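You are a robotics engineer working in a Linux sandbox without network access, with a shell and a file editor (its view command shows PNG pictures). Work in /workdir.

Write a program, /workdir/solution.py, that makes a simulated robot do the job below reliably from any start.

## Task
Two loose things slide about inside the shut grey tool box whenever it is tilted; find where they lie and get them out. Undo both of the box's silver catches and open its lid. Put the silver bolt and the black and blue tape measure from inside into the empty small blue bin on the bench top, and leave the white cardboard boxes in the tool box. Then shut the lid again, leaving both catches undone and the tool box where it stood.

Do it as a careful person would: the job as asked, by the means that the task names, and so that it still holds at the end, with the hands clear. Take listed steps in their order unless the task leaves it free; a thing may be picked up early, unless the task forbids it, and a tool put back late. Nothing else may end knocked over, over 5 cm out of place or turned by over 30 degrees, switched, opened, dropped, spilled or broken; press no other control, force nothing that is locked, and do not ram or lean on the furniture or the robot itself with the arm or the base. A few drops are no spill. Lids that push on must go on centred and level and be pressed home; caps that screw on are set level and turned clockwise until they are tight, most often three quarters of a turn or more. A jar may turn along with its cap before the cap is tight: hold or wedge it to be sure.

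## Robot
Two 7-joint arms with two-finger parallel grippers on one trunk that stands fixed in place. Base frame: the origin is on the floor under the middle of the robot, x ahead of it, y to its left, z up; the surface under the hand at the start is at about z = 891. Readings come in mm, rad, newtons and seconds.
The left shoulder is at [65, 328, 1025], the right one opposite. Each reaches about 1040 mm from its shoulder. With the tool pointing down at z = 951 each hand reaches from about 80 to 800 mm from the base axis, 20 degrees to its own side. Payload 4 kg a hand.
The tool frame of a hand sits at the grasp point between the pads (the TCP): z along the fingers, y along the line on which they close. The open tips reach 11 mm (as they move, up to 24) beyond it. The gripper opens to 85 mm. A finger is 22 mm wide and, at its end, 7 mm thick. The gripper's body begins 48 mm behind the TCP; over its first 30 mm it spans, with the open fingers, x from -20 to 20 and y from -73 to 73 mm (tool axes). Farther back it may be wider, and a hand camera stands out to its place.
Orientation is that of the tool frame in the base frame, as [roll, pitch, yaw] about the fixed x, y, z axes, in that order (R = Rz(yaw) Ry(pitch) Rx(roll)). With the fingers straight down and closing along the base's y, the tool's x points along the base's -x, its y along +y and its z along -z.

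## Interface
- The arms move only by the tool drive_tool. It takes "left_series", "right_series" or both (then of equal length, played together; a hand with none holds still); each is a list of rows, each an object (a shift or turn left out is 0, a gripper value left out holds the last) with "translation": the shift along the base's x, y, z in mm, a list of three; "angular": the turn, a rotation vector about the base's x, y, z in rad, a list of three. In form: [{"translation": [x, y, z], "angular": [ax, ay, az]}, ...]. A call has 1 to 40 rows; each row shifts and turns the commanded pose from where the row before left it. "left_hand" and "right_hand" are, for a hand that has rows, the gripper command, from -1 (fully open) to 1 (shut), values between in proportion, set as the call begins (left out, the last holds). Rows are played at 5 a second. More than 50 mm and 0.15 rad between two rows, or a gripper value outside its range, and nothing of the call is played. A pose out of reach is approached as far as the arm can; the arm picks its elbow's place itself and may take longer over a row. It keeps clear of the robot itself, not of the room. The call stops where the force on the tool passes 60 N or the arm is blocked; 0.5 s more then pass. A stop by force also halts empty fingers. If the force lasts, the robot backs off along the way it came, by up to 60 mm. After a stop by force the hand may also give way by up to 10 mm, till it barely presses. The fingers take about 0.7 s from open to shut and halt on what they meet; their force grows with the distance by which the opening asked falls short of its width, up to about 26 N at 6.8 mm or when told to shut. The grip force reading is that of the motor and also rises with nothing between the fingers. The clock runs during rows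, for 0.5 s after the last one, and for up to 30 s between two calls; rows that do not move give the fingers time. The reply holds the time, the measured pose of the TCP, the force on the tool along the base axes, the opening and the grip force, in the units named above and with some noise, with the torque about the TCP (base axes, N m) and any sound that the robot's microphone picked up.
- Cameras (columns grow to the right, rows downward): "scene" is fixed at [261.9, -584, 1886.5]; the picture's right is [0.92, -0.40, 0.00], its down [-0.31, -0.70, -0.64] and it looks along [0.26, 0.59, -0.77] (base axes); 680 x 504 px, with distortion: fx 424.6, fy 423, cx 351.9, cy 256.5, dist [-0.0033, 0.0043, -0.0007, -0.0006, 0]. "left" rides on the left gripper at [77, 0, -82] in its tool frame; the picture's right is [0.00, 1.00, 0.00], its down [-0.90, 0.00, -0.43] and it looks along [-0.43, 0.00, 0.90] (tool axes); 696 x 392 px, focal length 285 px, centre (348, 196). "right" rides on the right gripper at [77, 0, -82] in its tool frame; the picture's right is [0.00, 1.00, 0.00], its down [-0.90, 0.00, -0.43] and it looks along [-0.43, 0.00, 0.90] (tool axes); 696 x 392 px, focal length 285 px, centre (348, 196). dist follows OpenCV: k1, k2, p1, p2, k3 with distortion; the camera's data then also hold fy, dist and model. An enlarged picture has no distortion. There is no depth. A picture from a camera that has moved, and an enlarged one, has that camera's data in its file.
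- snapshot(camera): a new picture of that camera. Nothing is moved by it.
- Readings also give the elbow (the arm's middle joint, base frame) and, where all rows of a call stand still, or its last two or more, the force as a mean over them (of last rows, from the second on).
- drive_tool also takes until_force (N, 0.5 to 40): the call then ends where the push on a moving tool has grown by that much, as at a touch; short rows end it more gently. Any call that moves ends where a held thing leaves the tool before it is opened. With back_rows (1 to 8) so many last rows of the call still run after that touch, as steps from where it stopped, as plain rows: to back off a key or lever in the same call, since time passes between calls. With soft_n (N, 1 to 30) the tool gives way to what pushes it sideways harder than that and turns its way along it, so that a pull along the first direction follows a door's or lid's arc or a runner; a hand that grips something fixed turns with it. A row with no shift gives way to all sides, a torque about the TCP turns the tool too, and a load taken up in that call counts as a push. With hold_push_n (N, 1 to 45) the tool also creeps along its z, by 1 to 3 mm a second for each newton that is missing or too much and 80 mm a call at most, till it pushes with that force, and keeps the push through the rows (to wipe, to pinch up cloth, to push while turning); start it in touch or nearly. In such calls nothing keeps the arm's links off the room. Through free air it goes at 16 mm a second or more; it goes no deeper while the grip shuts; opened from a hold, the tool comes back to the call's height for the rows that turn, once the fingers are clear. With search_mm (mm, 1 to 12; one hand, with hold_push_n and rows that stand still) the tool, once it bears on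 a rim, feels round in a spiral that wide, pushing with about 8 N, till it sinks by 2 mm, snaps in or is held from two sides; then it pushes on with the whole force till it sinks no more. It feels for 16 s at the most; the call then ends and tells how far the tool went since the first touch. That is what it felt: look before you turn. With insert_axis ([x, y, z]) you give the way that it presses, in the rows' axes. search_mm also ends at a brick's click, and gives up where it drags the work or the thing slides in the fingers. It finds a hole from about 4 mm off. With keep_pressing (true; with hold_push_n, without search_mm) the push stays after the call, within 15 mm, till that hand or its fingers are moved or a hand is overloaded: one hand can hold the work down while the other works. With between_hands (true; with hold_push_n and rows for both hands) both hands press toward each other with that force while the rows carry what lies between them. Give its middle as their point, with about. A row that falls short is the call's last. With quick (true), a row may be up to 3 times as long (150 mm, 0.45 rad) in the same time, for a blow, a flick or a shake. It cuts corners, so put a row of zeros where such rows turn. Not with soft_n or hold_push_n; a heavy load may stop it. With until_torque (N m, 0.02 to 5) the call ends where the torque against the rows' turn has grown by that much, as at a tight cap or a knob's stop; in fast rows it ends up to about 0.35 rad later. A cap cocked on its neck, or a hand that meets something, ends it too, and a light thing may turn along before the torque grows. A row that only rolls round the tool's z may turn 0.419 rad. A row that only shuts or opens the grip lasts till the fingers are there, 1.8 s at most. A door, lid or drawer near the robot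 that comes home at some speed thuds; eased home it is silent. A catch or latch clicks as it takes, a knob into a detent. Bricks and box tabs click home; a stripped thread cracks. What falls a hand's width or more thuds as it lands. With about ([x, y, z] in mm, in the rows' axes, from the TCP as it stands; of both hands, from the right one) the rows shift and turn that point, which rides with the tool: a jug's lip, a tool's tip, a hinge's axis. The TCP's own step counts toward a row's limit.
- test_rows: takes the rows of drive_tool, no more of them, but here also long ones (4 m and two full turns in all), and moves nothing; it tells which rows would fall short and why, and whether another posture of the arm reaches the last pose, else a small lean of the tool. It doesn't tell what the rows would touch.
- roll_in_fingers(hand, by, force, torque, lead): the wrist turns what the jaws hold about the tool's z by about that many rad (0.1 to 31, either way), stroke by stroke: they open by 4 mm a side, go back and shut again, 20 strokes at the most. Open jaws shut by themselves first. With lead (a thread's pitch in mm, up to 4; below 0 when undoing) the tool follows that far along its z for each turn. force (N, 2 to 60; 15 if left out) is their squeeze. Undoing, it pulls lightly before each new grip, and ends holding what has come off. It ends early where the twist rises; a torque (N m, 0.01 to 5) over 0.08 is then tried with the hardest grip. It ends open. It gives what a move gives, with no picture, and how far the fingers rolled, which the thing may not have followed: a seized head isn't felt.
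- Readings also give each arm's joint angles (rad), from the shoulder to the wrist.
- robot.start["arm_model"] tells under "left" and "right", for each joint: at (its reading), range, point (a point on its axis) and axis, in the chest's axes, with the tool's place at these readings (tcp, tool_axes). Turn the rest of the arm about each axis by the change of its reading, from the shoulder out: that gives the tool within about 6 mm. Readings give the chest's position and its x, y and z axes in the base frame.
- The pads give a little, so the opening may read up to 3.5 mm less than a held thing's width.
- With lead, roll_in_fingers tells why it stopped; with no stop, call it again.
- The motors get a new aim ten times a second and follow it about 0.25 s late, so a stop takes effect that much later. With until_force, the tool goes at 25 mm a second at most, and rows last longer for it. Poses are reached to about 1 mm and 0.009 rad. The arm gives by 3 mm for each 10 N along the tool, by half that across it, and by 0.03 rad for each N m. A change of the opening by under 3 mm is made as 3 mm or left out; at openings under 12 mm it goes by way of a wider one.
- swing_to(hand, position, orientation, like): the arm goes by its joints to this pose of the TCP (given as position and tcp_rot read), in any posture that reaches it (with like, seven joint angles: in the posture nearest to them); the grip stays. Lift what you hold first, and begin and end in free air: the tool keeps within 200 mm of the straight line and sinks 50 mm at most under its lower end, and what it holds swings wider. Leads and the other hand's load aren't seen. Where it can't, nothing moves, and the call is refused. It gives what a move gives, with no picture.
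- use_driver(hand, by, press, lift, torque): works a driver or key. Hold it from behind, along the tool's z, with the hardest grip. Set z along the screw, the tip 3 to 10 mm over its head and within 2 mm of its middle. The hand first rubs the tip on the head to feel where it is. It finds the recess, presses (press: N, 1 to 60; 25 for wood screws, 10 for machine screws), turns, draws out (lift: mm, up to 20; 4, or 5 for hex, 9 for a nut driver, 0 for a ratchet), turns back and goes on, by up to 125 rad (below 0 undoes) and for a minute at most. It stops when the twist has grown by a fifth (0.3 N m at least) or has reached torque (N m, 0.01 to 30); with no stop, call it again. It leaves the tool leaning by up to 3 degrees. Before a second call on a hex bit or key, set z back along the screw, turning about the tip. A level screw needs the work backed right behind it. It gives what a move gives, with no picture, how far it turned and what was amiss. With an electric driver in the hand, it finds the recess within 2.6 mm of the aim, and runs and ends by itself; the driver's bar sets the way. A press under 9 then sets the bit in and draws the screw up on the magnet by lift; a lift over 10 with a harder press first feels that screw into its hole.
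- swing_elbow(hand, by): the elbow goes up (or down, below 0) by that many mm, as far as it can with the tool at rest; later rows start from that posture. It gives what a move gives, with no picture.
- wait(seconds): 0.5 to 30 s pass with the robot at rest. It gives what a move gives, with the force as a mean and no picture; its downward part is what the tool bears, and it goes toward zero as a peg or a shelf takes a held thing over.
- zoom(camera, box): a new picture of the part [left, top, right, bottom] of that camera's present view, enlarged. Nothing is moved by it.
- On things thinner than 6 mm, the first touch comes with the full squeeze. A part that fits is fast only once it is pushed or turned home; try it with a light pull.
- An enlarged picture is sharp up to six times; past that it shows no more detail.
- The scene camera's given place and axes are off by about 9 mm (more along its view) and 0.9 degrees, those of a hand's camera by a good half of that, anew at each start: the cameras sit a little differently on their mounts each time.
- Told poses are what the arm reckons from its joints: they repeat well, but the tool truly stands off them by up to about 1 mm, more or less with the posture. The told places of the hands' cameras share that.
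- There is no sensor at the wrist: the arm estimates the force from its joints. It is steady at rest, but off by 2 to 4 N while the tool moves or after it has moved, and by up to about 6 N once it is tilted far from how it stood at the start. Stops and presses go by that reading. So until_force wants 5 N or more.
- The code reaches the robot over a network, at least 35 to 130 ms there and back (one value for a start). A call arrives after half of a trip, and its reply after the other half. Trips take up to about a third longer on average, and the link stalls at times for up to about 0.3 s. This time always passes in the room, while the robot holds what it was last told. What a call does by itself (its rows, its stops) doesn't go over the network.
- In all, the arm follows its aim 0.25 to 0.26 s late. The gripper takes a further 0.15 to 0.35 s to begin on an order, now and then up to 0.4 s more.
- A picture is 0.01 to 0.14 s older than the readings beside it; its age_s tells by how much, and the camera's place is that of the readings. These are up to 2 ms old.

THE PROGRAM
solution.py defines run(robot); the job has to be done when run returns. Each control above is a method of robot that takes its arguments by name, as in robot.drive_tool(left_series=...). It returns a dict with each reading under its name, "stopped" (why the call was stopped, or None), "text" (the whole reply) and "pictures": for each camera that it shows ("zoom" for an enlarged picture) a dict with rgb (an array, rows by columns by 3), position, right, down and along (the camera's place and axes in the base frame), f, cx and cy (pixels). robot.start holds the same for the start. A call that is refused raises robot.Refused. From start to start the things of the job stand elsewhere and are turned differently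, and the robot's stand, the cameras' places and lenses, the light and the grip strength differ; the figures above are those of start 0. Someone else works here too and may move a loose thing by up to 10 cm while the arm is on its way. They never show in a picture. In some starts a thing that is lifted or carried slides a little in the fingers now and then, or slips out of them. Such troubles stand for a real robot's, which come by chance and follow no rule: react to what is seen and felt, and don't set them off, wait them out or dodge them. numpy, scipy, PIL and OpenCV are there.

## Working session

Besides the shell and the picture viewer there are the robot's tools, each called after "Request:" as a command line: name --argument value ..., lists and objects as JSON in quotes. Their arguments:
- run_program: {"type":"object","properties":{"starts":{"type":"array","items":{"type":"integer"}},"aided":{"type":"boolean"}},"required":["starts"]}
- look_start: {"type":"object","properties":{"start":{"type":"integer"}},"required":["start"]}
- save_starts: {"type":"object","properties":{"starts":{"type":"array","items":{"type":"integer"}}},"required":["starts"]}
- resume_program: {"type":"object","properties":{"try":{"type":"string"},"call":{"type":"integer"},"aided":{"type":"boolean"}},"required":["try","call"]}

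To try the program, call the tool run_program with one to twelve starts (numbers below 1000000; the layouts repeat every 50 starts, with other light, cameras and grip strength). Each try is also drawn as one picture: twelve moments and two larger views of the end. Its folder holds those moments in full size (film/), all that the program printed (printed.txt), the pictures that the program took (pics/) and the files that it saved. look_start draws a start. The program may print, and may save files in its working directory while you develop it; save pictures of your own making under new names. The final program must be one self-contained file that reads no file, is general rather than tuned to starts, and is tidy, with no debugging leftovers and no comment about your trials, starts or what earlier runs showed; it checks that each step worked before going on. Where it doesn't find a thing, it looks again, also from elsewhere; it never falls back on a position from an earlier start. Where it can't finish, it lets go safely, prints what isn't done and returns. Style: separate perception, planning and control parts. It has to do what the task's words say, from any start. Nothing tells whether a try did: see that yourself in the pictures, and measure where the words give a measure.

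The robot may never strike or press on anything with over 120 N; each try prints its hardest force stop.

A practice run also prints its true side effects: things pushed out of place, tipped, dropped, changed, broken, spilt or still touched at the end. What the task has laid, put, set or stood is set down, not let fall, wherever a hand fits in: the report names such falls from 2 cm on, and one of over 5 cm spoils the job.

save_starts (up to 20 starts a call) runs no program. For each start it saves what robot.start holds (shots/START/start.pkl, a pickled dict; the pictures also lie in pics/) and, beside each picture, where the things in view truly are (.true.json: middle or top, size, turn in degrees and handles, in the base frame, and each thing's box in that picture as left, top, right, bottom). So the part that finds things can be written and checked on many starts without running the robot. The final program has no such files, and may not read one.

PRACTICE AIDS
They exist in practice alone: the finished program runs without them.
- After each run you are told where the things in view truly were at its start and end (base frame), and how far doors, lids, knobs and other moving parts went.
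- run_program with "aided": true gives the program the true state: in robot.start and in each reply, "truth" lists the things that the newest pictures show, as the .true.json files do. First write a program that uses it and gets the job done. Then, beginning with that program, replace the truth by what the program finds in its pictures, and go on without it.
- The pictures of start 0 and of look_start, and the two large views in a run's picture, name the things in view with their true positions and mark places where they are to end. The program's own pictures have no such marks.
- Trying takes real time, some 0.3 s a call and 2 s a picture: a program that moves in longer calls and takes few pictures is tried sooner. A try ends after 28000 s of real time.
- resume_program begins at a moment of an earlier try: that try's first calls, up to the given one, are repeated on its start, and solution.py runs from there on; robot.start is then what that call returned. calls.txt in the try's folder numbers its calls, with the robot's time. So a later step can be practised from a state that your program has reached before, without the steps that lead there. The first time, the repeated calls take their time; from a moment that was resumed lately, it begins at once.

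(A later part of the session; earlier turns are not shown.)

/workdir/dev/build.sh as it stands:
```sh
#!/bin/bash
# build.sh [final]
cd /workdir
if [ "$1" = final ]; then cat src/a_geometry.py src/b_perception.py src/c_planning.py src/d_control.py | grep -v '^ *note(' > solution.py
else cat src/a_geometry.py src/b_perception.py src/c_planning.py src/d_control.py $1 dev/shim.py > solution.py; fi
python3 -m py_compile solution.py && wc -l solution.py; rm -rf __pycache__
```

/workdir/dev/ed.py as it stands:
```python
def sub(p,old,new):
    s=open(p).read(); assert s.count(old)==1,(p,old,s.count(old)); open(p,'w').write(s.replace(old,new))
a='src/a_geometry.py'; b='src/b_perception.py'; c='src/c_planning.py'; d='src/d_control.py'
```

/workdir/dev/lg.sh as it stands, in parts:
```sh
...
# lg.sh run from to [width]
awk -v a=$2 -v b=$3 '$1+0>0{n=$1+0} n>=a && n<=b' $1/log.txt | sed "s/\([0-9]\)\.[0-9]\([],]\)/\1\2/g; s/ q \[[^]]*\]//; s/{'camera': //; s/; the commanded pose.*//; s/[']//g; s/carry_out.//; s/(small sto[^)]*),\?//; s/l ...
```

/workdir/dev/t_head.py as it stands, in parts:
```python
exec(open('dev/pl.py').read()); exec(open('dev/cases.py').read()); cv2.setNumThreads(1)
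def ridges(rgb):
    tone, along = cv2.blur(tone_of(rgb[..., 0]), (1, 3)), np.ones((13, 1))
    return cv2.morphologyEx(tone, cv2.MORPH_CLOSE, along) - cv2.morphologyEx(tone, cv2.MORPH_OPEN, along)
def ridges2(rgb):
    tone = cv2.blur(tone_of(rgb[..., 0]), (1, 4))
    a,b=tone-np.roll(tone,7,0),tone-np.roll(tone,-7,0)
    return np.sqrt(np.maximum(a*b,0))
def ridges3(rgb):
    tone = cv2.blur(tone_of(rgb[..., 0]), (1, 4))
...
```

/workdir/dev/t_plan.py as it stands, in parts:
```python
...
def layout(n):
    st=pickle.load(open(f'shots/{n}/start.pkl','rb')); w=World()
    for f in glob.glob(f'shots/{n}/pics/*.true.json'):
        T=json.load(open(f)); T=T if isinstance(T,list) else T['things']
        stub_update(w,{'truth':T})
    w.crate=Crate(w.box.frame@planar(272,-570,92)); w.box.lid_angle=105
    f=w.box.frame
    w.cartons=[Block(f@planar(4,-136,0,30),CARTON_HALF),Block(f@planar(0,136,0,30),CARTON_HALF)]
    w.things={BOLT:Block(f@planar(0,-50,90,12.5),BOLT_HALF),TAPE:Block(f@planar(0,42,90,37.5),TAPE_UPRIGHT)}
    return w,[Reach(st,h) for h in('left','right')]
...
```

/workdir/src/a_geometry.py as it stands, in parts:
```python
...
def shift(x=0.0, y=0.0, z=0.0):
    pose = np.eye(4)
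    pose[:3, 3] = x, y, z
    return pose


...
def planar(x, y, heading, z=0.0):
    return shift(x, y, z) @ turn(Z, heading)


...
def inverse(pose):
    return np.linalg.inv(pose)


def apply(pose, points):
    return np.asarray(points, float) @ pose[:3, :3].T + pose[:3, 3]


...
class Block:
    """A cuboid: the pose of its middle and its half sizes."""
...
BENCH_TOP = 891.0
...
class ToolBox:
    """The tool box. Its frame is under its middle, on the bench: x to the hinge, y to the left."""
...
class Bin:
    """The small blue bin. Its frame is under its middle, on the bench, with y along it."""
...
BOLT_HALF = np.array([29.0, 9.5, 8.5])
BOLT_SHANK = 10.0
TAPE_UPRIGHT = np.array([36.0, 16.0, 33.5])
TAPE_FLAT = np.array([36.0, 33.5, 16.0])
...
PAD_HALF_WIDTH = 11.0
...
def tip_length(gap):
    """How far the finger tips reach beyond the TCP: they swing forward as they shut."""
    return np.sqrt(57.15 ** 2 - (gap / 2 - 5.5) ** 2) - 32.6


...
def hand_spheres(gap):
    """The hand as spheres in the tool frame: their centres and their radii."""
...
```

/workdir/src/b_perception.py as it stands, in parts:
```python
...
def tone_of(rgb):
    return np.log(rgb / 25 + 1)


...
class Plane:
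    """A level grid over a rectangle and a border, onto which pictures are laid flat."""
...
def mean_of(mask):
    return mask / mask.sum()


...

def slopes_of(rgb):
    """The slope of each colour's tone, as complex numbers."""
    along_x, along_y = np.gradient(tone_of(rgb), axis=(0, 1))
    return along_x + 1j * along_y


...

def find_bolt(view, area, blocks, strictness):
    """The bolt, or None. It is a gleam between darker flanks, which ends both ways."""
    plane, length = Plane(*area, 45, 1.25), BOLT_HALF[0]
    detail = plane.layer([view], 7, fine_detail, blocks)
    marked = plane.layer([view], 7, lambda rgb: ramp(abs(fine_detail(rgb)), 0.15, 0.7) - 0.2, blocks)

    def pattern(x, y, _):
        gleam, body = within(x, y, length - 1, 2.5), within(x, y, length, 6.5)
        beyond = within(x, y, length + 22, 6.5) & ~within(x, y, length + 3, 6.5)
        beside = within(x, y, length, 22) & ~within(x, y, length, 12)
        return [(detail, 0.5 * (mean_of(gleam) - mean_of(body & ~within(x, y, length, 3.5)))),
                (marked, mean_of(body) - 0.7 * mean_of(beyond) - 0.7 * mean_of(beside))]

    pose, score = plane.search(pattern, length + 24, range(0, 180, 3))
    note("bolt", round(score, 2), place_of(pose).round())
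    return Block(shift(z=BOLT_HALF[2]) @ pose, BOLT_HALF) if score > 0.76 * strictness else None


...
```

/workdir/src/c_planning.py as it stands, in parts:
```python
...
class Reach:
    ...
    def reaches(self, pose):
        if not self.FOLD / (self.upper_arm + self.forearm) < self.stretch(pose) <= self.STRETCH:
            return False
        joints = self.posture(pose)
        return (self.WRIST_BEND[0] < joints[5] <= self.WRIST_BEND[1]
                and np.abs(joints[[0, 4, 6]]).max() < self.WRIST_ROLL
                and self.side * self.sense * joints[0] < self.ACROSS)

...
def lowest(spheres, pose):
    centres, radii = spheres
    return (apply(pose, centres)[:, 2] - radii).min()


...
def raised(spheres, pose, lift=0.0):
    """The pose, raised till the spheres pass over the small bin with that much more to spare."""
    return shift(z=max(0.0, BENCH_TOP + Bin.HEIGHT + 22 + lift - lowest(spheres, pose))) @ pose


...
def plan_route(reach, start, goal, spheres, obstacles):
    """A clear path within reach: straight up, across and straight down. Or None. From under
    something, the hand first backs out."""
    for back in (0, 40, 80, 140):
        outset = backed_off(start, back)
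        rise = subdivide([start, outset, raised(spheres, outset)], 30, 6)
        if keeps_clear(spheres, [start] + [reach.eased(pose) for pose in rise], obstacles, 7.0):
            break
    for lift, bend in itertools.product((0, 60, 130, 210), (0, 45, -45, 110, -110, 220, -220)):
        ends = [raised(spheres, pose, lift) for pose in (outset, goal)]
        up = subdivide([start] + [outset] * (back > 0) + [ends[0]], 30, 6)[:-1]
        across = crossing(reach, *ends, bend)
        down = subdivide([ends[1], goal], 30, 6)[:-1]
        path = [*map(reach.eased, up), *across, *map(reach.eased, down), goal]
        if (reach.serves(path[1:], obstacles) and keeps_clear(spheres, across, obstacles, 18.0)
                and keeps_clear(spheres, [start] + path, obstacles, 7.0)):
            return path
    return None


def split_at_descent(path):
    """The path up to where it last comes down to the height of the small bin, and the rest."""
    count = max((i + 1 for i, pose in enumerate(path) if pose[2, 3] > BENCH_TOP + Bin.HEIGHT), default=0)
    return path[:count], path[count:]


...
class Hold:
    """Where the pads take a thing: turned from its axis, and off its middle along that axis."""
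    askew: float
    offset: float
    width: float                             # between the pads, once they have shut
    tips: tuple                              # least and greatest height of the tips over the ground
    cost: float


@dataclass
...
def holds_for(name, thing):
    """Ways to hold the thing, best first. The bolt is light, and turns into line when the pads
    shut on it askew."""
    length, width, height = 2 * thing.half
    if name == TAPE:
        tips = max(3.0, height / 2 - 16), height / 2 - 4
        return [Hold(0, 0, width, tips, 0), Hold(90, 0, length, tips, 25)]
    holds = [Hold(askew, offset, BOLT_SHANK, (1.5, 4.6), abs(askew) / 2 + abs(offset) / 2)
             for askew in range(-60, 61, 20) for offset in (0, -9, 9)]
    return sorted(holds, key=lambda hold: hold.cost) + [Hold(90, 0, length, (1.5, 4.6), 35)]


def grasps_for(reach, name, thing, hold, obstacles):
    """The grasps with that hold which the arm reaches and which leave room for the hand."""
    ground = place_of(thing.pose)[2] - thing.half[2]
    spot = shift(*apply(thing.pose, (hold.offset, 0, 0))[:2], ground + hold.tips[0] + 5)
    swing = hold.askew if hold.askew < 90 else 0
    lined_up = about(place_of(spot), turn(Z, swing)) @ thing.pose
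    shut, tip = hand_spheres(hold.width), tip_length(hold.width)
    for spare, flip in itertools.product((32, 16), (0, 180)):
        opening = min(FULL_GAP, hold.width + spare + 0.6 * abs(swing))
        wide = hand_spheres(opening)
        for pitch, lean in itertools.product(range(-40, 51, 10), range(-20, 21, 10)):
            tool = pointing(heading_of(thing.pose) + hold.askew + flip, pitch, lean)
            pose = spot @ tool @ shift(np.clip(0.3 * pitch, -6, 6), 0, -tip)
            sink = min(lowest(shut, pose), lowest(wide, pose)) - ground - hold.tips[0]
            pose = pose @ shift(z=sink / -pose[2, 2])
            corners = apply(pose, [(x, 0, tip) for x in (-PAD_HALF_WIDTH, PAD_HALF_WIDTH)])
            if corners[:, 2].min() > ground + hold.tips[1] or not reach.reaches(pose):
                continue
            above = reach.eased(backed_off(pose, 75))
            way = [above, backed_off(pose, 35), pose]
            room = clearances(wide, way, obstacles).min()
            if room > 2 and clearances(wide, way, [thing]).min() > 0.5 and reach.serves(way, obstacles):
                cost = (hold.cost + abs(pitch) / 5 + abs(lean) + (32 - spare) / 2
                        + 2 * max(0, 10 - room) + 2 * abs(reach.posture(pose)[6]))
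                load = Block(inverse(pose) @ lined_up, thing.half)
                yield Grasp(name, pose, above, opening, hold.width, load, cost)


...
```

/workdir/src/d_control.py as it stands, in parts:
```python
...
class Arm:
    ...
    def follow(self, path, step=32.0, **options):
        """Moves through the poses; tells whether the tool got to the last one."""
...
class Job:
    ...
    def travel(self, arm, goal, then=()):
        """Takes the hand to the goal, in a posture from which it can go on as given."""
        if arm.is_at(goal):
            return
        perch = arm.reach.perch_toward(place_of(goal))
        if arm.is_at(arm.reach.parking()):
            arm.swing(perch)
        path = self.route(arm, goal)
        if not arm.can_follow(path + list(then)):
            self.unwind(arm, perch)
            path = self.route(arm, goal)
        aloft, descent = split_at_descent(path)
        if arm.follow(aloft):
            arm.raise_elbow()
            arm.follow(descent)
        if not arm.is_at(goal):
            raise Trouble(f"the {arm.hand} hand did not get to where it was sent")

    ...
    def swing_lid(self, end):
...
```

```bash
cd /workdir && export OMP_NUM_THREADS=1 OPENBLAS_NUM_THREADS=1; cat > /tmp/e.py <<'E'
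exec(open('dev/ed.py').read())
sub(a,"BOLT_SHANK = 10.0\n","BOLT_SHANK, BOLT_HEAD = 10.0, -25.0          # the shank's width, and where the head is along it\n")
sub(b,'''def slopes_of(rgb):
''','''def ridges(rgb):
    """How much each cell stands out, lighter or darker, from those just before and after it."""
    tone, along = cv2.blur(tone_of(rgb[..., 0]), (1, 3)), np.ones((13, 1))
    return cv2.morphologyEx(tone, cv2.MORPH_CLOSE, along) - cv2.morphologyEx(tone, cv2.MORPH_OPEN, along)


def slopes_of(rgb):
''')
sub(b,'''def find_bolt(view''','''def by_its_head(view, pose, blocks):
    """The pose of the bolt, shifted and reversed as need be to put its head where the view shows it."""
    plane = Plane(pose, 50, 18, 0, 1.0)
    layer = plane.layer([view], 12, ridges, blocks)
    x, y = np.arange(-50, 50), np.abs(np.arange(-18, 18))
    scores = np.convolve(layer @ (mean_of(y <= 7) - mean_of(y >= 12)), np.ones(3), "same")
    head = x[np.argmax(np.where(np.abs(np.abs(x) + BOLT_HEAD) <= 12, scores, -np.inf))]
    return pose @ planar(head, 0, 180 * (head > 0)) @ shift(-BOLT_HEAD)


def find_bolt(view''')
sub(b,'''    return Block(shift(z=BOLT_HALF[2]) @ pose, BOLT_HALF) if score > 0.76 * strictness else None
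''','''    if score < 0.76 * strictness:
        return None
    return Block(shift(z=BOLT_HALF[2]) @ by_its_head(view, pose, blocks), BOLT_HALF)
''')
sub(c,'''    tips: tuple                              # least and greatest height of the tips over the ground
    cost: float
''','''    tips: tuple                              # least and greatest height of the tips over the ground
    cost: float
    limit: float = -np.inf                   # how far back along the axis the pads may come
''')
sub(c,'''    """Ways to hold the thing, best first. The bolt is light, and turns into line when the pads
    shut on it askew."""''','''    """Ways to hold the thing, best first. The bolt is light, and turns into line when the pads
    shut on its shank askew; they keep off its head, on which they would ride up."""''')
sub(c,'''    holds = [Hold(askew, offset, BOLT_SHANK, (1.5, 4.6), abs(askew) / 2 + abs(offset) / 2)
             for askew in range(-60, 61, 20) for offset in (0, -9, 9)]
''','''    holds = [Hold(askew, offset, BOLT_SHANK, (1.5, 4.6), (abs(askew) + abs(offset)) / 2, BOLT_HEAD + 8.5)
             for askew in range(-60, 61, 20) for offset in (0, -5, 6, 12)]
''')
sub(c,'''    shut, tip = hand_spheres(hold.width), tip_length(hold.width)
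''','''    shut, tip = hand_spheres(hold.width), tip_length(hold.width)
    corners = [(-PAD_HALF_WIDTH, 0, tip), (PAD_HALF_WIDTH, 0, tip)]
''')
sub(c,'''            sink = min(lowest(shut, pose), lowest(wide, pose)) - ground - hold.tips[0]
            pose = pose @ shift(z=sink / -pose[2, 2])
            corners = apply(pose, [(x, 0, tip) for x in (-PAD_HALF_WIDTH, PAD_HALF_WIDTH)])
            if corners[:, 2].min() > ground + hold.tips[1] or not reach.reaches(pose):
                continue
''','''            height = min(lowest(part, pose) for part in (shut, wide, (corners, 0))) - ground
            pose = pose @ shift(z=(hold.tips[0] - height) / pose[2, 2])
            if (lowest((corners, 0), pose) > ground + hold.tips[1] or not reach.reaches(pose)
                    or apply(inverse(lined_up) @ pose, corners)[:, 0].min() < hold.limit):
                continue
''')
E
python3 /tmp/e.py; time python3 dev/t_plan.py
```

```text
0  R c14 t20 | R c10 t30 4s ## 1  L c5 t10 | R c10 t40 8s ## 2  L c2 t0 | L c5 t10 3s ## 3  L c2 t0 | L c5 t10 3s ## 4  L c2 t0 | L c5 t10 3s ## 5  L c3 t0 | L c3 t0 3s ## 6  R c14 t20 | R c10 t30 4s ## 7  L c2 t0 | L c5 t10 3s ## 8  R c16 t10 | R c6 t20 4s ## 9  L c3 t0 | L c3 t0 3s ## 10  R c23 t20 | R c10 t30 6s ## 11  L c5 t10 | L c6 t20 5s ## 12  L c5 t10 | R c6 t20 4s ## 13  L c3 t0 | L c5 t10 3s ## 14  L c3 t0 | L c5 t10 3s ## 15  L c3 t0 | L c5 t10 3s ## 16  L c5 t10 | L c5 t10 3s ## 17  L c2 t0 | L c3 t0 3s ## 18  L c2 t0 | L c5 t10 3s ## 19  L c5 t10 | R c8 t20 5s ## 20  L c11 t10 bench > R c3 t10 | L c6 t20 bench > R c7 t20 7s ## 21  L c5 t10 | L c5 t10 4s ## 22  L c5 t10 | R c20 t31 8s ## 23  L c5 t10 | R c10 t30 5s ## 24  L c3 t0 | L c5 t10 4s ## 25  L c2 t0 | L c5 t10 3s ## 26  L c2 t0 | L c5 t10 4s ## 27  L c3 t0 | L c3 t0 4s ##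 28  L c5 t10 | L c5 t10 4s ## 29  L c3 t0 bench > R c2 t0 | R c10 t40 8s ## 30  L c3 t0 | L c5 t10 4s ## 31  L c5 t10 | L c5 t10 4s ## 32  L c3 t0 | L c5 t10 3s ## 33  L c5 t10 | R c10 t30 5s ## 34  L c5 t10 | R c10 t30 5s ## 35  L c3 t0 | L c5 t10 3s ## 36  L c3 t0 | L c3 t0 3s ## 37  R c2 t0 | R c8 t20 4s ## 38  L c2 t0 | L c5 t10 3s ## 39  R c23 t20 | R c10 t30 6s ## 40  L c2 t0 | L c5 t10 3s ## 41  L c5 t10 | R c10 t30 4s ## 42  R c14 t20 | R c10 t30 5s ## 43  R c2 t0 | R c8 t20 4s ## 44  L c2 t0 | L c5 t10 3s ## 45  L c5 t10 | R c10 t30 6s ## 46  L c2 t0 | L c5 t10 3s ## 47  L c2 t0 | L c5 t10 3s ## 48  L c5 t10 | R c10 t40 5s ## 49  L c3 t0 | L c5 t10 3s ## 
real	1m43.202s
user	3m23.386s
sys	0m0.188s
```

```bash
cd /workdir && export OMP_NUM_THREADS=1 OPENBLAS_NUM_THREADS=1; sed -i 's/planar(0,-50,90,12.5)/planar(0,-50,-90,12.5)/' dev/t_plan.py; cat > /tmp/e.py <<'E'
exec(open('dev/ed.py').read())
sub(c,'''    """The pose, raised till the spheres pass over the small bin with that much more to spare."""
    return shift(z=max(0.0, BENCH_TOP + Bin.HEIGHT + 22 + lift - lowest(spheres, pose))) @ pose
''','''    """The pose, raised till even a load that has slid to the finger tips passes over the small
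    bin, and by the lift beyond that."""
    return shift(z=max(0.0, BENCH_TOP + Bin.HEIGHT + 62 + lift - lowest(spheres, pose))) @ pose
''')
sub(c,"itertools.product((0, 60, 130, 210), (0, 45,","itertools.product((0, -20, -40, 80, 170), (0, 45,")
E
python3 /tmp/e.py; time python3 dev/t_plan.py
```

```text
0  L c7 t20 | R c10 t30 5s ## 1  L c7 t20 | R c10 t40 6s ## 2  L c2 t0 | L c5 t10 3s ## 3  L c2 t0 | L c5 t10 3s ## 4  L c2 t0 | L c5 t10 3s ## 5  L c3 t0 | L c3 t0 4s ## 6  L c5 t10 bench > R c2 t0 | R c10 t30 8s ## 7  L c2 t0 | L c5 t10 3s ## 8  R c16 t10 | R c6 t20 4s ## 9  L c3 t0 | L c3 t0 4s ## 10  L c7 t20 | R c10 t30 6s ## 11  L c7 t20 | L c6 t20 6s ## 12  L c5 t10 | R c6 t20 4s ## 13  L c3 t0 | L c5 t10 3s ## 14  L c3 t0 | L c5 t10 3s ## 15  L c3 t0 | L c5 t10 4s ## 16  L c7 t20 | L c5 t10 4s ## 17  L c2 t0 | L c3 t0 3s ## 18  L c2 t0 | L c5 t10 3s ## 19  L c7 t20 | R c8 t20 5s ## 20  L c6 t20 bench > R c5 t20 | L c6 t20 bench > R c7 t20 7s ## 21  L c5 t10 | L c5 t10 4s ## 22  L c7 t20 | R c10 t40 6s ## 23  L c5 t10 | R c10 t30 4s ## 24  L c3 t0 | L c5 t10 4s ## 25  L c2 t0 | L c5 t10 3s ## 26  L c2 t0 | L c5 t10 3s ## 27  L c3 t0 | L c3 t0 3s ## 28  L c5 t10 | L c5 t10 3s ## 29  L c3 t0 bench > R c2 t0 | R c10 t40 6s ## 30  L c3 t0 | L c5 t10 3s ## 31  L c5 t10 | L c5 t10 3s ## 32  L c3 t0 | L c5 t10 4s ## 33  L c5 t10 | R c10 t30 4s ## 34  L c5 t10 | R c10 t30 4s ## 35  L c3 t0 | L c5 t10 3s ## 36  L c3 t0 | L c3 t0 3s ## 37  R c2 t0 | R c8 t20 4s ## 38  L c2 t0 | L c5 t10 3s ## 39  L c7 t20 | R c10 t30 6s ## 40  L c2 t0 | L c5 t10 3s ## 41  L c5 t10 | R c10 t30 4s ## 42  L c7 t20 | R c10 t30 5s ## 43  L c7 t20 | R c8 t20 5s ## 44  L c2 t0 | L c5 t10 3s ## 45  L c7 t20 | R c10 t30 4s ## 46  L c2 t0 | L c5 t10 3s ## 47  L c2 t0 | L c5 t10 3s ## 48  L c7 t20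 | R c10 t40 5s ## 49  L c3 t0 | L c5 t10 3s ## 
real	1m42.367s
user	3m21.069s
sys	0m0.206s
```

```bash
cd /workdir && cat > /tmp/e.py <<'E'
exec(open('dev/ed.py').read())
sub(c,'''    """The path up to where it last comes down to the height of the small bin, and the rest."""
    count = max((i + 1 for i, pose in enumerate(path) if pose[2, 3] > BENCH_TOP + Bin.HEIGHT), default=0)
''','''    """The path up to where it finally comes down among the things on the bench, and the rest."""
    heights, count = [pose[2, 3] - BENCH_TOP for pose in path], len(path)
    while count > 1 and heights[count - 1] < min(heights[count - 2] - 5, ToolBox.TOP + 50):
        count -= 1
''')
sub(d,"            arm.follow(descent)\n","            arm.follow(descent, until_force=2 * self.TOUCH)\n")
E
python3 /tmp/e.py; dev/build.sh; cat > dev/sum.py <<'E'
# one line per try: oddities in the logs
import glob,re,sys,numpy as np
for run in sorted(sum([glob.glob(f'runs/{p}*') for p in sys.argv[1:]],[])):
    prev=None; o=[]; last={}; first={}; fmax=0; el=0
    for l in open(run+'/log.txt'):
        for n,p in re.findall(r"\('(bolt|tape meas|small sto)', \[(.*?)\]",l): last[n]=np.array(eval(p)); first.setdefault(n,last[n])
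        if 'leant' in l or 'thud' in l or 'REFUSED' in l: o.append(l.split()[0]+':'+l[l.rfind('['):][:90].strip())
        if 'travel/unwind/swing' in l: o.append('unwind')
        el+='raise_elbow' in l
        m=re.match(r'(\d+) (\S+) ([lr]) t \S+ \[(.*?)\] F \[(.*?)\] gap (\S+) (\S+)',l)
        if not m: continue
        cur=(m[1],m[2],m[3],np.array(eval(m[4])),np.array(eval(m[5])),float(m[6])); fmax=max(fmax,np.linalg.norm(cur[4]))
        if prev and prev[1].endswith('pick_up/follow') and cur[1].endswith('pick_up/set_gap'): o.append(f"{cur[2]}{cur[5]}/{(cur[3]-prev[3])[2]:.1f}")
        prev=cur
    print(run[5:],'Fmax',round(fmax),'elb',el,'bin moved',round(np.linalg.norm(last['small sto']-first['small sto'])),[round(np.linalg.norm((last[k]-last['small sto'])[:2])) for k in ('bolt','tape meas') if k in last],*o)
E
```

```text
1874 solution.py
```

Request:
run_program --starts '[506,508,510,519,524,528,533,539,541,545,547,548]' --aided true

```text
start 506: the program ran to its end; ended at 378 s after 173 calls; force stops 0; side effects: none; picture: runs/023_start506/film.png
truly, at the start (base frame, mm): left tool box catch middle [534.0, 260.0, 1009.0], turned to 0.0 degrees (shut 0.0, open 80.0); right tool box catch middle [534.0, 40.0, 1009.0], turned to 0.0 degrees (shut 0.0, open 80.0); tool box lid middle [648.0, 150.0, 1057.0], turned to -0.0 degrees (shut 0.0, open 105.0); small storage bin middle [478.0, -420.0, 966.0], turned 6.0 degrees; tool box middle [653.0, 150.0, 954.0], turned -90.0 degrees
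truly, at the end (base frame, mm): left tool box catch middle [517.0, 259.0, 979.0], turned to 80.0 degrees (shut 0.0, open 80.0); right tool box catch middle [517.0, 39.0, 979.0], turned to 80.0 degrees (shut 0.0, open 80.0); tool box lid middle [645.0, 149.0, 1057.0], turned to -0.0 degrees (shut 0.0, open 105.0); bolt middle [472.0, -373.0, 904.0], turned -65.0 degrees; small storage bin middle [478.0, -420.0, 966.0], turned 6.0 degrees; tape measure middle [484.0, -463.0, 928.0], turned 97.0 degrees
truly, parts that move: left tool box catch turns from 0 (shut) to 80 (open) degrees: 0 at the start, 0 to 80 on the way, 80 at the end; right tool box catch turns from 0 (shut) to 80 (open) degrees: 0 at the start, 0 to 80 on the way, 80 at the end; tool box lid turns from 0 (shut) to 105 (open) degrees: -0 at the start, -0 to 105 on the way, -0 at the end
All steps are done. The tool box stands 3 mm and 0 degrees from where it stood.

start 508: the program ran to its end; ended at 329 s after 149 calls; force stops 0; side effects: none; picture: runs/023_start508/film.png
truly, at the start (base frame, mm): left tool box catch middle [484.0, 260.0, 1009.0], turned to 0.0 degrees (shut 0.0, open 80.0); right tool box catch middle [484.0, 40.0, 1009.0], turned to 0.0 degrees (shut 0.0, open 80.0); tool box lid middle [598.0, 150.0, 1057.0], turned to -0.0 degrees (shut 0.0, open 105.0); small storage bin middle [434.0, -463.0, 966.0], turned 6.0 degrees; tool box middle [603.0, 150.0, 954.0], turned -90.0 degrees
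truly, at the end (base frame, mm): left tool box catch middle [467.0, 259.0, 979.0], turned to 80.0 degrees (shut 0.0, open 80.0); right tool box catch middle [467.0, 39.0, 979.0], turned to 80.0 degrees (shut 0.0, open 80.0); tool box lid middle [595.0, 149.0, 1057.0], turned to -0.0 degrees (shut 0.0, open 105.0); bolt middle [439.0, -508.0, 904.0], turned -104.0 degrees; small storage bin middle [434.0, -463.0, 966.0], turned 6.0 degrees; tape measure middle [428.0, -417.0, 928.0], turned -84.0 degrees
truly, parts that move: left tool box catch turns from 0 (shut) to 80 (open) degrees: 0 at the start, 0 to 80 on the way, 80 at the end; right tool box catch turns from 0 (shut) to 80 (open) degrees: 0 at the start, 0 to 80 on the way, 80 at the end; tool box lid turns from 0 (shut) to 105 (open) degrees: -0 at the start, -0 to 105 on the way, -0 at the end
All steps are done. The tool box stands 2 mm and 0 degrees from where it stood.

start 510: the program ran to its end; ended at 348 s after 158 calls; force stops 0; side effects: none; picture: runs/023_start510/film.png
truly, at the start (base frame, mm): left tool box catch middle [484.0, 310.0, 1009.0], turned to 0.0 degrees (shut 0.0, open 80.0); right tool box catch middle [484.0, 90.0, 1009.0], turned to 0.0 degrees (shut 0.0, open 80.0); tool box lid middle [598.0, 200.0, 1057.0], turned to -0.0 degrees (shut 0.0, open 105.0); small storage bin middle [429.0, -405.0, 966.0], turned -1.0 degrees; tool box middle [603.0, 200.0, 954.0], turned -90.0 degrees
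truly, at the end (base frame, mm): left tool box catch middle [470.0, 310.0, 979.0], turned to 80.0 degrees (shut 0.0, open 80.0); right tool box catch middle [470.0, 90.0, 979.0], turned to 80.0 degrees (shut 0.0, open 80.0); tool box lid middle [598.0, 200.0, 1057.0], turned to -0.0 degrees (shut 0.0, open 105.0); bolt middle [430.0, -406.0, 904.0], turned -93.0 degrees; small storage bin middle [429.0, -405.0, 966.0], turned -1.0 degrees; tape measure middle [426.0, -327.0, 928.0], turned -89.0 degrees
truly, parts that move: left tool box catch turns from 0 (shut) to 80 (open) degrees: 0 at the start, 0 to 80 on the way, 80 at the end; right tool box catch turns from 0 (shut) to 80 (open) degrees: 0 at the start, 0 to 80 on the way, 80 at the end; tool box lid turns from 0 (shut) to 105 (open) degrees: -0 at the start, -0 to 105 on the way, -0 at the end
All steps are done. The tool box stands 1 mm and 0 degrees from where it stood.

start 519: the program ran to its end; ended at 297 s after 144 calls; force stops 0; side effects: none; picture: runs/023_start519/film.png
truly, at the start (base frame, mm): left tool box catch middle [484.0, 260.0, 1009.0], turned to 0.0 degrees (shut 0.0, open 80.0); right tool box catch middle [484.0, 40.0, 1009.0], turned to 0.0 degrees (shut 0.0, open 80.0); tool box lid middle [598.0, 150.0, 1057.0], turned to -0.0 degrees (shut 0.0, open 105.0); small storage bin middle [414.0, -353.0, 966.0], turned 7.0 degrees; tool box middle [603.0, 150.0, 954.0], turned -90.0 degrees
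truly, at the end (base frame, mm): left tool box catch middle [471.0, 261.0, 979.0], turned to 80.0 degrees (shut 0.0, open 80.0); right tool box catch middle [469.0, 41.0, 979.0], turned to 80.0 degrees (shut 0.0, open 80.0); tool box lid middle [598.0, 150.0, 1057.0], turned to -0.0 degrees (shut 0.0, open 105.0); bolt middle [414.0, -338.0, 904.0], turned -85.0 degrees; small storage bin middle [414.0, -353.0, 966.0], turned 7.0 degrees; tape measure middle [424.0, -432.0, 928.0], turned 96.0 degrees
truly, parts that move: left tool box catch turns from 0 (shut) to 80 (open) degrees: 0 at the start, 0 to 80 on the way, 80 at the end; right tool box catch turns from 0 (shut) to 80 (open) degrees: 0 at the start, 0 to 80 on the way, 80 at the end; tool box lid turns from 0 (shut) to 105 (open) degrees: -0 at the start, -0 to 105 on the way, -0 at the end
All steps are done. The tool box stands 1 mm and 0 degrees from where it stood.

start 524: the program ran to its end; ended at 313 s after 156 calls; force stops 0; side effects: none; picture: runs/023_start524/film.png
truly, at the start (base frame, mm): left tool box catch middle [434.0, 360.0, 1009.0], turned to 0.0 degrees (shut 0.0, open 80.0); right tool box catch middle [434.0, 140.0, 1009.0], turned to 0.0 degrees (shut 0.0, open 80.0); tool box lid middle [548.0, 250.0, 1057.0], turned to -0.0 degrees (shut 0.0, open 105.0); small storage bin middle [360.0, -144.0, 966.0], turned -162.0 degrees; tool box middle [553.0, 250.0, 954.0], turned -90.0 degrees
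truly, at the end (base frame, mm): left tool box catch middle [419.0, 361.0, 979.0], turned to 80.0 degrees (shut 0.0, open 80.0); right tool box catch middle [419.0, 141.0, 979.0], turned to 80.0 degrees (shut 0.0, open 80.0); tool box lid middle [547.0, 251.0, 1057.0], turned to -0.0 degrees (shut 0.0, open 105.0); bolt middle [352.0, -105.0, 902.0], turned 106.0 degrees; small storage bin middle [360.0, -144.0, 966.0], turned -162.0 degrees; tape measure middle [375.0, -190.0, 928.0], turned -71.0 degrees
truly, parts that move: left tool box catch turns from 0 (shut) to 80 (open) degrees: 0 at the start, 0 to 80 on the way, 80 at the end; right tool box catch turns from 0 (shut) to 80 (open) degrees: 0 at the start, 0 to 80 on the way, 80 at the end; tool box lid turns from 0 (shut) to 105 (open) degrees: -0 at the start, -0 to 105 on the way, -0 at the end
While trying to put the bolt into the bin: the bolt slipped out of the fingers.
All steps are done. The tool box stands 0 mm and 0 degrees from where it stood.

start 528: the program ran to its end; ended at 291 s after 144 calls; force stops 0; side effects: none; picture: runs/023_start528/film.png
truly, at the start (base frame, mm): left tool box catch middle [434.0, 260.0, 1009.0], turned to 0.0 degrees (shut 0.0, open 80.0); right tool box catch middle [434.0, 40.0, 1009.0], turned to 0.0 degrees (shut 0.0, open 80.0); tool box lid middle [548.0, 150.0, 1057.0], turned to -0.0 degrees (shut 0.0, open 105.0); small storage bin middle [352.0, -337.0, 966.0], turned -163.0 degrees; tool box middle [553.0, 150.0, 954.0], turned -90.0 degrees
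truly, at the end (base frame, mm): left tool box catch middle [421.0, 261.0, 979.0], turned to 80.0 degrees (shut 0.0, open 80.0); right tool box catch middle [420.0, 41.0, 979.0], turned to 80.0 degrees (shut 0.0, open 80.0); tool box lid middle [549.0, 151.0, 1057.0], turned to -0.0 degrees (shut 0.0, open 105.0); bolt middle [347.0, -311.0, 904.0], turned -74.0 degrees; small storage bin middle [352.0, -337.0, 966.0], turned -163.0 degrees; tape measure middle [370.0, -391.0, 928.0], turned 107.0 degrees
truly, parts that move: left tool box catch turns from 0 (shut) to 80 (open) degrees: 0 at the start, 0 to 80 on the way, 80 at the end; right tool box catch turns from 0 (shut) to 80 (open) degrees: 0 at the start, 0 to 80 on the way, 80 at the end; tool box lid turns from 0 (shut) to 105 (open) degrees: -0 at the start, -0 to 105 on the way, -0 at the end
All steps are done. The tool box stands 1 mm and 1 degrees from where it stood.

start 533: the program ran to its end; ended at 307 s after 147 calls; force stops 1, the hardest at 60 N; side effects: none; picture: runs/023_start533/film.png
truly, at the start (base frame, mm): left tool box catch middle [534.0, 260.0, 1009.0], turned to 0.0 degrees (shut 0.0, open 80.0); right tool box catch middle [534.0, 40.0, 1009.0], turned to 0.0 degrees (shut 0.0, open 80.0); tool box lid middle [648.0, 150.0, 1057.0], turned to -0.0 degrees (shut 0.0, open 105.0); small storage bin middle [490.0, -285.0, 966.0], turned 176.0 degrees; tool box middle [653.0, 150.0, 954.0], turned -90.0 degrees
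truly, at the end (base frame, mm): left tool box catch middle [521.0, 262.0, 979.0], turned to 80.0 degrees (shut 0.0, open 80.0); right tool box catch middle [519.0, 42.0, 979.0], turned to 80.0 degrees (shut 0.0, open 80.0); tool box lid middle [648.0, 151.0, 1057.0], turned to -0.0 degrees (shut 0.0, open 105.0); bolt middle [492.0, -251.0, 904.0], turned -96.0 degrees; small storage bin middle [490.0, -285.0, 966.0], turned 176.0 degrees; tape measure middle [489.0, -327.0, 928.0], turned 85.0 degrees
truly, parts that move: left tool box catch turns from 0 (shut) to 80 (open) degrees: 0 at the start, 0 to 80 on the way, 80 at the end; right tool box catch turns from 0 (shut) to 80 (open) degrees: 0 at the start, 0 to 80 on the way, 80 at the end; tool box lid turns from 0 (shut) to 105 (open) degrees: -0 at the start, -0 to 105 on the way, -0 at the end
While trying to shut the lid: the hand did not get to the end of the arc.
All steps are done. The tool box stands 1 mm and 0 degrees from where it stood.

start 539: the program ran to its end; ended at 409 s after 181 calls; force stops 0; side effects: none; picture: runs/023_start539/film.png
truly, at the start (base frame, mm): left tool box catch middle [484.0, 310.0, 1009.0], turned to 0.0 degrees (shut 0.0, open 80.0); right tool box catch middle [484.0, 90.0, 1009.0], turned to 0.0 degrees (shut 0.0, open 80.0); tool box lid middle [598.0, 200.0, 1057.0], turned to -0.0 degrees (shut 0.0, open 105.0); small storage bin middle [425.0, -423.0, 966.0], turned 174.0 degrees; tool box middle [603.0, 200.0, 954.0], turned -90.0 degrees
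truly, at the end (base frame, mm): left tool box catch middle [469.0, 310.0, 979.0], turned to 80.0 degrees (shut 0.0, open 80.0); right tool box catch middle [469.0, 90.0, 979.0], turned to 80.0 degrees (shut 0.0, open 80.0); tool box lid middle [598.0, 200.0, 1057.0], turned to -0.0 degrees (shut 0.0, open 105.0); bolt middle [429.0, -380.0, 904.0], turned 102.0 degrees; small storage bin middle [425.0, -423.0, 966.0], turned 174.0 degrees; tape measure middle [422.0, -465.0, 928.0], turned 84.0 degrees
truly, parts that move: left tool box catch turns from 0 (shut) to 80 (open) degrees: 0 at the start, 0 to 80 on the way, 80 at the end; right tool box catch turns from 0 (shut) to 80 (open) degrees: 0 at the start, 0 to 80 on the way, 80 at the end; tool box lid turns from 0 (shut) to 105 (open) degrees: -0 at the start, -0 to 105 on the way, -0 at the end
All steps are done. The tool box stands 3 mm and 0 degrees from where it stood.

start 541: the program ran to its end; ended at 315 s after 151 calls; force stops 0; side effects: none; picture: runs/023_start541/film.png
truly, at the start (base frame, mm): left tool box catch middle [484.0, 310.0, 1009.0], turned to 0.0 degrees (shut 0.0, open 80.0); right tool box catch middle [484.0, 90.0, 1009.0], turned to 0.0 degrees (shut 0.0, open 80.0); tool box lid middle [598.0, 200.0, 1057.0], turned to -0.0 degrees (shut 0.0, open 105.0); small storage bin middle [418.0, -336.0, 966.0], turned -171.0 degrees; tool box middle [603.0, 200.0, 954.0], turned -90.0 degrees
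truly, at the end (base frame, mm): left tool box catch middle [468.0, 310.0, 979.0], turned to 80.0 degrees (shut 0.0, open 80.0); right tool box catch middle [469.0, 90.0, 979.0], turned to 80.0 degrees (shut 0.0, open 80.0); tool box lid middle [597.0, 200.0, 1057.0], turned to -0.0 degrees (shut 0.0, open 105.0); bolt middle [415.0, -308.0, 904.0], turned -82.0 degrees; small storage bin middle [418.0, -336.0, 966.0], turned -171.0 degrees; tape measure middle [430.0, -400.0, 928.0], turned 99.0 degrees
truly, parts that move: left tool box catch turns from 0 (shut) to 80 (open) degrees: 0 at the start, 0 to 80 on the way, 80 at the end; right tool box catch turns from 0 (shut) to 80 (open) degrees: 0 at the start, 0 to 80 on the way, 80 at the end; tool box lid turns from 0 (shut) to 105 (open) degrees: -0 at the start, -0 to 105 on the way, -0 at the end
All steps are done. The tool box stands 1 mm and 0 degrees from where it stood.

start 545: the program ran to its end; ended at 298 s after 145 calls; force stops 0; side effects: none; picture: runs/023_start545/film.png
truly, at the start (base frame, mm): left tool box catch middle [434.0, 310.0, 1009.0], turned to 0.0 degrees (shut 0.0, open 80.0); right tool box catch middle [434.0, 90.0, 1009.0], turned to 0.0 degrees (shut 0.0, open 80.0); tool box lid middle [548.0, 200.0, 1057.0], turned to -0.0 degrees (shut 0.0, open 105.0); small storage bin middle [356.0, -390.0, 966.0], turned -159.0 degrees; tool box middle [553.0, 200.0, 954.0], turned -90.0 degrees
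truly, at the end (base frame, mm): left tool box catch middle [418.0, 311.0, 979.0], turned to 80.0 degrees (shut 0.0, open 80.0); right tool box catch middle [417.0, 91.0, 979.0], turned to 80.0 degrees (shut 0.0, open 80.0); tool box lid middle [546.0, 201.0, 1057.0], turned to -0.0 degrees (shut 0.0, open 105.0); bolt middle [352.0, -379.0, 904.0], turned -70.0 degrees; small storage bin middle [356.0, -390.0, 966.0], turned -159.0 degrees; tape measure middle [383.0, -460.0, 928.0], turned 110.0 degrees
truly, parts that move: left tool box catch turns from 0 (shut) to 80 (open) degrees: 0 at the start, 0 to 80 on the way, 80 at the end; right tool box catch turns from 0 (shut) to 80 (open) degrees: 0 at the start, 0 to 80 on the way, 80 at the end; tool box lid turns from 0 (shut) to 105 (open) degrees: -0 at the start, -0 to 105 on the way, -0 at the end
All steps are done. The tool box stands 2 mm and 1 degrees from where it stood.

start 547: the program ran to its end; ended at 973 s after 493 calls; force stops 0; side effects: none; picture: runs/023_start547/film.png
truly, at the start (base frame, mm): left tool box catch middle [484.0, 310.0, 1009.0], turned to 0.0 degrees (shut 0.0, open 80.0); right tool box catch middle [484.0, 90.0, 1009.0], turned to 0.0 degrees (shut 0.0, open 80.0); tool box lid middle [598.0, 200.0, 1057.0], turned to -0.0 degrees (shut 0.0, open 105.0); small storage bin middle [434.0, -171.0, 966.0], turned 175.0 degrees; tool box middle [603.0, 200.0, 954.0], turned -90.0 degrees
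truly, at the end (base frame, mm): left tool box catch middle [469.0, 310.0, 979.0], turned to 80.0 degrees (shut 0.0, open 80.0); right tool box catch middle [469.0, 90.0, 979.0], turned to 80.0 degrees (shut 0.0, open 80.0); tool box lid middle [776.0, 200.0, 1110.0], turned to 105.0 degrees (shut 0.0, open 105.0); small storage bin middle [434.0, -171.0, 966.0], turned 175.0 degrees; tape measure middle [437.0, -127.0, 928.0], turned -76.0 degrees
truly, parts that move: left tool box catch turns from 0 (shut) to 80 (open) degrees: 0 at the start, 0 to 80 on the way, 80 at the end; right tool box catch turns from 0 (shut) to 80 (open) degrees: 0 at the start, 0 to 80 on the way, 80 at the end; tool box lid turns from 0 (shut) to 105 (open) degrees: -0 at the start, -0 to 105 on the way, 105 at the end
While trying to put the bolt into the bin: the bolt slipped out of the fingers.
While trying to put the bolt into the bin: the bolt is not where it was.
While trying to put the bolt into the bin: the bolt is not where it was.
While trying to put the bolt into the bin: the pictures do not show the bolt.
While trying to put the bolt into the bin: the pictures do not show the bolt.
While trying to put the bolt into the bin: the pictures do not show the bolt.
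While trying to put the bolt into the bin: the pictures do not show the bolt.
Stopped: the pictures do not show the bolt. Not done: put the bolt into the bin; shut the lid; see that the left catch is still undone; see that the right catch is still undone.

start 548: the program ran to its end; ended at 293 s after 144 calls; force stops 0; side effects: none; picture: runs/023_start548/film.png
truly, at the start (base frame, mm): left tool box catch middle [534.0, 310.0, 1009.0], turned to 0.0 degrees (shut 0.0, open 80.0); right tool box catch middle [534.0, 90.0, 1009.0], turned to 0.0 degrees (shut 0.0, open 80.0); tool box lid middle [648.0, 200.0, 1057.0], turned to -0.0 degrees (shut 0.0, open 105.0); small storage bin middle [452.0, -358.0, 966.0], turned 10.0 degrees; tool box middle [653.0, 200.0, 954.0], turned -90.0 degrees
truly, at the end (base frame, mm): left tool box catch middle [520.0, 311.0, 979.0], turned to 80.0 degrees (shut 0.0, open 80.0); right tool box catch middle [519.0, 91.0, 979.0], turned to 80.0 degrees (shut 0.0, open 80.0); tool box lid middle [648.0, 201.0, 1057.0], turned to -0.0 degrees (shut 0.0, open 105.0); bolt middle [452.0, -343.0, 904.0], turned -82.0 degrees; small storage bin middle [452.0, -358.0, 966.0], turned 10.0 degrees; tape measure middle [467.0, -432.0, 928.0], turned 100.0 degrees
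truly, parts that move: left tool box catch turns from 0 (shut) to 80 (open) degrees: 0 at the start, 0 to 80 on the way, 80 at the end; right tool box catch turns from 0 (shut) to 80 (open) degrees: 0 at the start, 0 to 80 on the way, 80 at the end; tool box lid turns from 0 (shut) to 105 (open) degrees: -0 at the start, -0 to 105 on the way, -0 at the end
All steps are done. The tool box stands 1 mm and 0 degrees from where it stood.
```

```bash
cd /workdir && python3 dev/sum.py 023
```

```text
023_start506 Fmax 14 elb 3 bin moved 0 [47, 43] l9.6/-0.2 r9.6/0.1 r32.0/-0.2
023_start508 Fmax 8 elb 1 bin moved 0 [45, 46] r10.0/0.5 r31.9/1.0
023_start510 Fmax 11 elb 2 bin moved 0 [1, 78] l9.6/0.3 r32.0/0.4
023_start519 Fmax 15 elb 2 bin moved 0 [15, 80] l9.6/0.2 r31.9/0.1
023_start524 Fmax 8 elb 3 bin moved 0 [40, 48] l9.6/0.3 77:['heard: thud', 'stopped in row 7 (left hand): the held thing left the tool; the commanded l9.9/0.5 l32.0/0.3
023_start528 Fmax 16 elb 1 bin moved 0 [26, 57] l9.6/0.3 r32.0/0.2
023_start533 Fmax 13 elb 3 bin moved 0 [34, 42] l9.5/0.4 r31.9/0.1 137:['heard: thud', 'stops so far: 1, the hardest at 60 N']
023_start539 Fmax 13 elb 3 bin moved 0 [43, 42] l9.5/0.3 r9.5/0.0 r32.0/0.7
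023_start541 Fmax 8 elb 1 bin moved 0 [28, 65] l9.6/0.2 r32.0/0.5
023_start545 Fmax 14 elb 1 bin moved 0 [12, 75] l9.6/0.3 r31.8/0.2 136:['heard: thud', "stopped in row 13 (left hand): the force on the tool changed by as much a
023_start547 Fmax 7 elb 7 bin moved 0 [154, 44] l9.6/0.2 79:['heard: thud', 'stopped in row 6 (left hand): the held thing left the tool; the commanded l32.0/0.5
023_start548 Fmax 9 elb 1 bin moved 0 [15, 76] l9.6/-0.1 r31.9/0.1
```

```bash
cd /workdir && awk '$1+0>0{n=$1+0} n>=124 && n<=142' runs/023_start533/log.txt | sed 's/carry_out.//; s/swing_lid.swing_part.//; s/; the commanded pose[^"]*//; s/\[(.*//' | cut -c1-330; echo;  awk '$1+0>0{n=$1+0} n>=128 && n<=139' runs/023_start545/log.txt | sed 's/carry_out.//; s/swing_lid.swing_part.//; s/; the commanded pose[^"]*//; s/\[(.*//' | cut -c1-300; grep -l "swing_lid.*thud" runs/0[12]*/log.txt; grep -c "swing_lid.*stops so far" runs/0[12]*/log.txt | grep -v ":0"
```

```text
124 is_shut/inspect_box/look_at/activate/unwind/swing r t 269.4 [194.8, -620.3, 1354.7] F [1.4, 1.2, -2.9] gap 48.3 0.0 q [-1.11, -0.23, 0.02, 1.17, 0.01, 1.66, -0.01] 
125 is_shut/inspect_box/look_at/travel/swing l t 273.8 [362.3, 224.4, 1354.8] F [0.3, 0.9, 0.5] gap 25.5 0.0 q [0.3, -0.22, -0.01, 1.16, -0.01, 1.66, 0.01] 
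127 is_shut/inspect_box/look_at/travel/follow l t 277.1 [579.7, 149.3, 1197.2] F [0.4, -0.5, 0.2] gap 25.5 0.1 q [0.36, 0.28, -0.11, 1.15, 0.24, 1.31, -0.48] 
128 is_shut/inspect_box/look_at/look/picture {'camera': 'left'} 
track ToolBox 0.81 [652.7 149.2] 0.4 104.7
129 set_gap l t 278.8 [579.5, 149.4, 1197.3] F [0.4, -0.5, 0.1] gap 85.1 0.0 q [0.36, 0.28, -0.11, 1.15, 0.24, 1.31, -0.48] 
131 travel/follow l t 281.7 [785.2, 150.5, 1271.1] F [0.1, -1.4, -1.7] gap 85.1 0.0 q [0.33, 0.61, -0.05, 0.58, 0.31, 1.19, -0.36] 
132 look/picture {'camera': 'left'} 
track ToolBox 0.83 [653.3 150. ] -0.1 103.6
133 follow l t 285.0 [814.1, 150.5, 1240.5] F [-0.7, -2.6, -1.4] gap 85.1 0.0 q [0.31, 0.68, -0.05, 0.56, 0.3, 1.14, -0.35] 
134 set_gap l t 286.4 [814.0, 149.6, 1241.0] F [-0.9, -2.1, -0.4] gap 69.9 10.9 q [0.31, 0.68, -0.05, 0.57, 0.3, 1.13, -0.35] 
135 follow l t 288.1 [791.9, 149.7, 1246.4] F [1.9, -7.5, 0.0] gap 69.9 11.3 q [0.33, 0.6, -0.04, 0.69, 0.31, 1.09, -0.38] 
136 follow l t 295.1 [527.9, 151.9, 1053.8] F [0.1, -1.2, -3.1] gap 69.9 11.0 q [0.53, 0.12, -0.04, 1.93, 0.65, 0.6, -1.03] ['stops so far: 1, the hardest at 60 N', 'stopped in row 32 (left hand): the force on the tool passed its limit at 60 N (the readings are from after the stop)
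137 set_gap l t 296.3 [527.9, 150.7, 1055.0] F [-0.2, -1.4, -1.5] gap 84.7 0.0 q [0.54, 0.12, -0.04, 1.93, 0.65, 0.6, -1.03] ['heard: thud', 'stops so far: 1, the hardest at 60 N']
138 follow l t 297.5 [499.7, 150.7, 1090.4] F [0.9, -1.6, -2.1] gap 84.7 0.1 q [0.55, 0.03, -0.07, 1.91, 0.58, 0.72, -0.98] ['stops so far: 1, the hardest at 60 N']
140 is_shut/inspect_box/look_at/travel/follow l t 299.6 [580.9, 149.1, 1197.9] F [-0.4, -2.4, 0.0] gap 84.7 0.0 q [0.42, 0.28, -0.02, 1.15, 0.2, 1.31, -0.45] ['stops so far: 1, the hardest at 60 N']
141 is_shut/inspect_box/look_at/look/picture {'camera': 'left'} 
track ToolBox 0.06 [653.6 152.1] 0.2 103.6
track ToolBox 0.19 [637.1 156. ] -0.7 103.6
track ToolBox 0.34 [541.3 107.9] 3.9 103.6
track ToolBox 0.9 [650.8 149.9] -0.6 0.2

128 set_gap l t 270.6 [476.5, 200.8, 1196.5] F [0.5, 0.2, -0.6] gap 84.7 0.1 q [0.25, -0.01, -0.17, 1.48, 0.18, 1.25, -0.44] 
130 travel/follow l t 273.4 [690.2, 203.3, 1274.8] F [-1.6, -0.4, -0.6] gap 84.7 0.0 q [0.22, 0.4, -0.11, 0.83, 0.23, 1.28, -0.29] 
131 look/picture {'camera': 'left'} 
track ToolBox 0.98 [549.3 201.7] -0.2 104.8
132 follow l t 276.7 [715.4, 201.5, 1240.1] F [-2.6, 0.1, 0.6] gap 84.7 0.1 q [0.21, 0.44, -0.11, 0.88, 0.23, 1.19, -0.3] 
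133 set_gap l t 277.9 [715.2, 200.5, 1240.4] F [-2.7, -1.2, 1.7] gap 69.9 19.2 q [0.21, 0.44, -0.11, 0.88, 0.23, 1.19, -0.3] 
134 follow l t 279.6 [693.5, 200.5, 1245.6] F [2.5, -2.6, -0.5] gap 69.9 19.2 q [0.22, 0.38, -0.11, 0.96, 0.24, 1.16, -0.32] 
135 follow l t 286.5 [427.6, 201.6, 1053.2] F [7.4, -1.8, -2.8] gap 69.9 18.7 q [0.23, -0.15, -0.33, 2.19, 0.55, 0.57, -0.95] 
136 follow l t 289.8 [425.5, 201.5, 1036.3] F [0.6, 1.7, 3.0] gap 69.9 19.0 q [0.21, -0.13, -0.37, 2.24, 0.63, 0.52, -1.05] ['heard: thud', "stopped in row 13 (left hand): the force on the tool changed by as much as was asked"]
137 set_gap l t 290.9 [425.5, 201.6, 1036.3] F [-0.3, 1.3, 2.2] gap 85.1 0.0 q [0.21, -0.13, -0.37, 2.24, 0.63, 0.52, -1.05] 
138 follow l t 292.1 [396.3, 201.2, 1070.9] F [0.1, 0.4, -0.7] gap 85.1 0.1 q [0.27, -0.25, -0.34, 2.2, 0.48, 0.66, -0.92] 
runs/010_start0/log.txt
runs/011_start1/log.txt
runs/011_start16/log.txt
runs/011_start2/log.txt
runs/011_start27/log.txt
runs/011_start29/log.txt
runs/011_start36/log.txt
runs/011_start37/log.txt
runs/011_start5/log.txt
runs/011_start6/log.txt
runs/011_start8/log.txt
runs/015_start120/log.txt
runs/023_start533/log.txt
runs/023_start545/log.txt
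runs/021_start312/log.txt:10
runs/023_start533/log.txt:3
```

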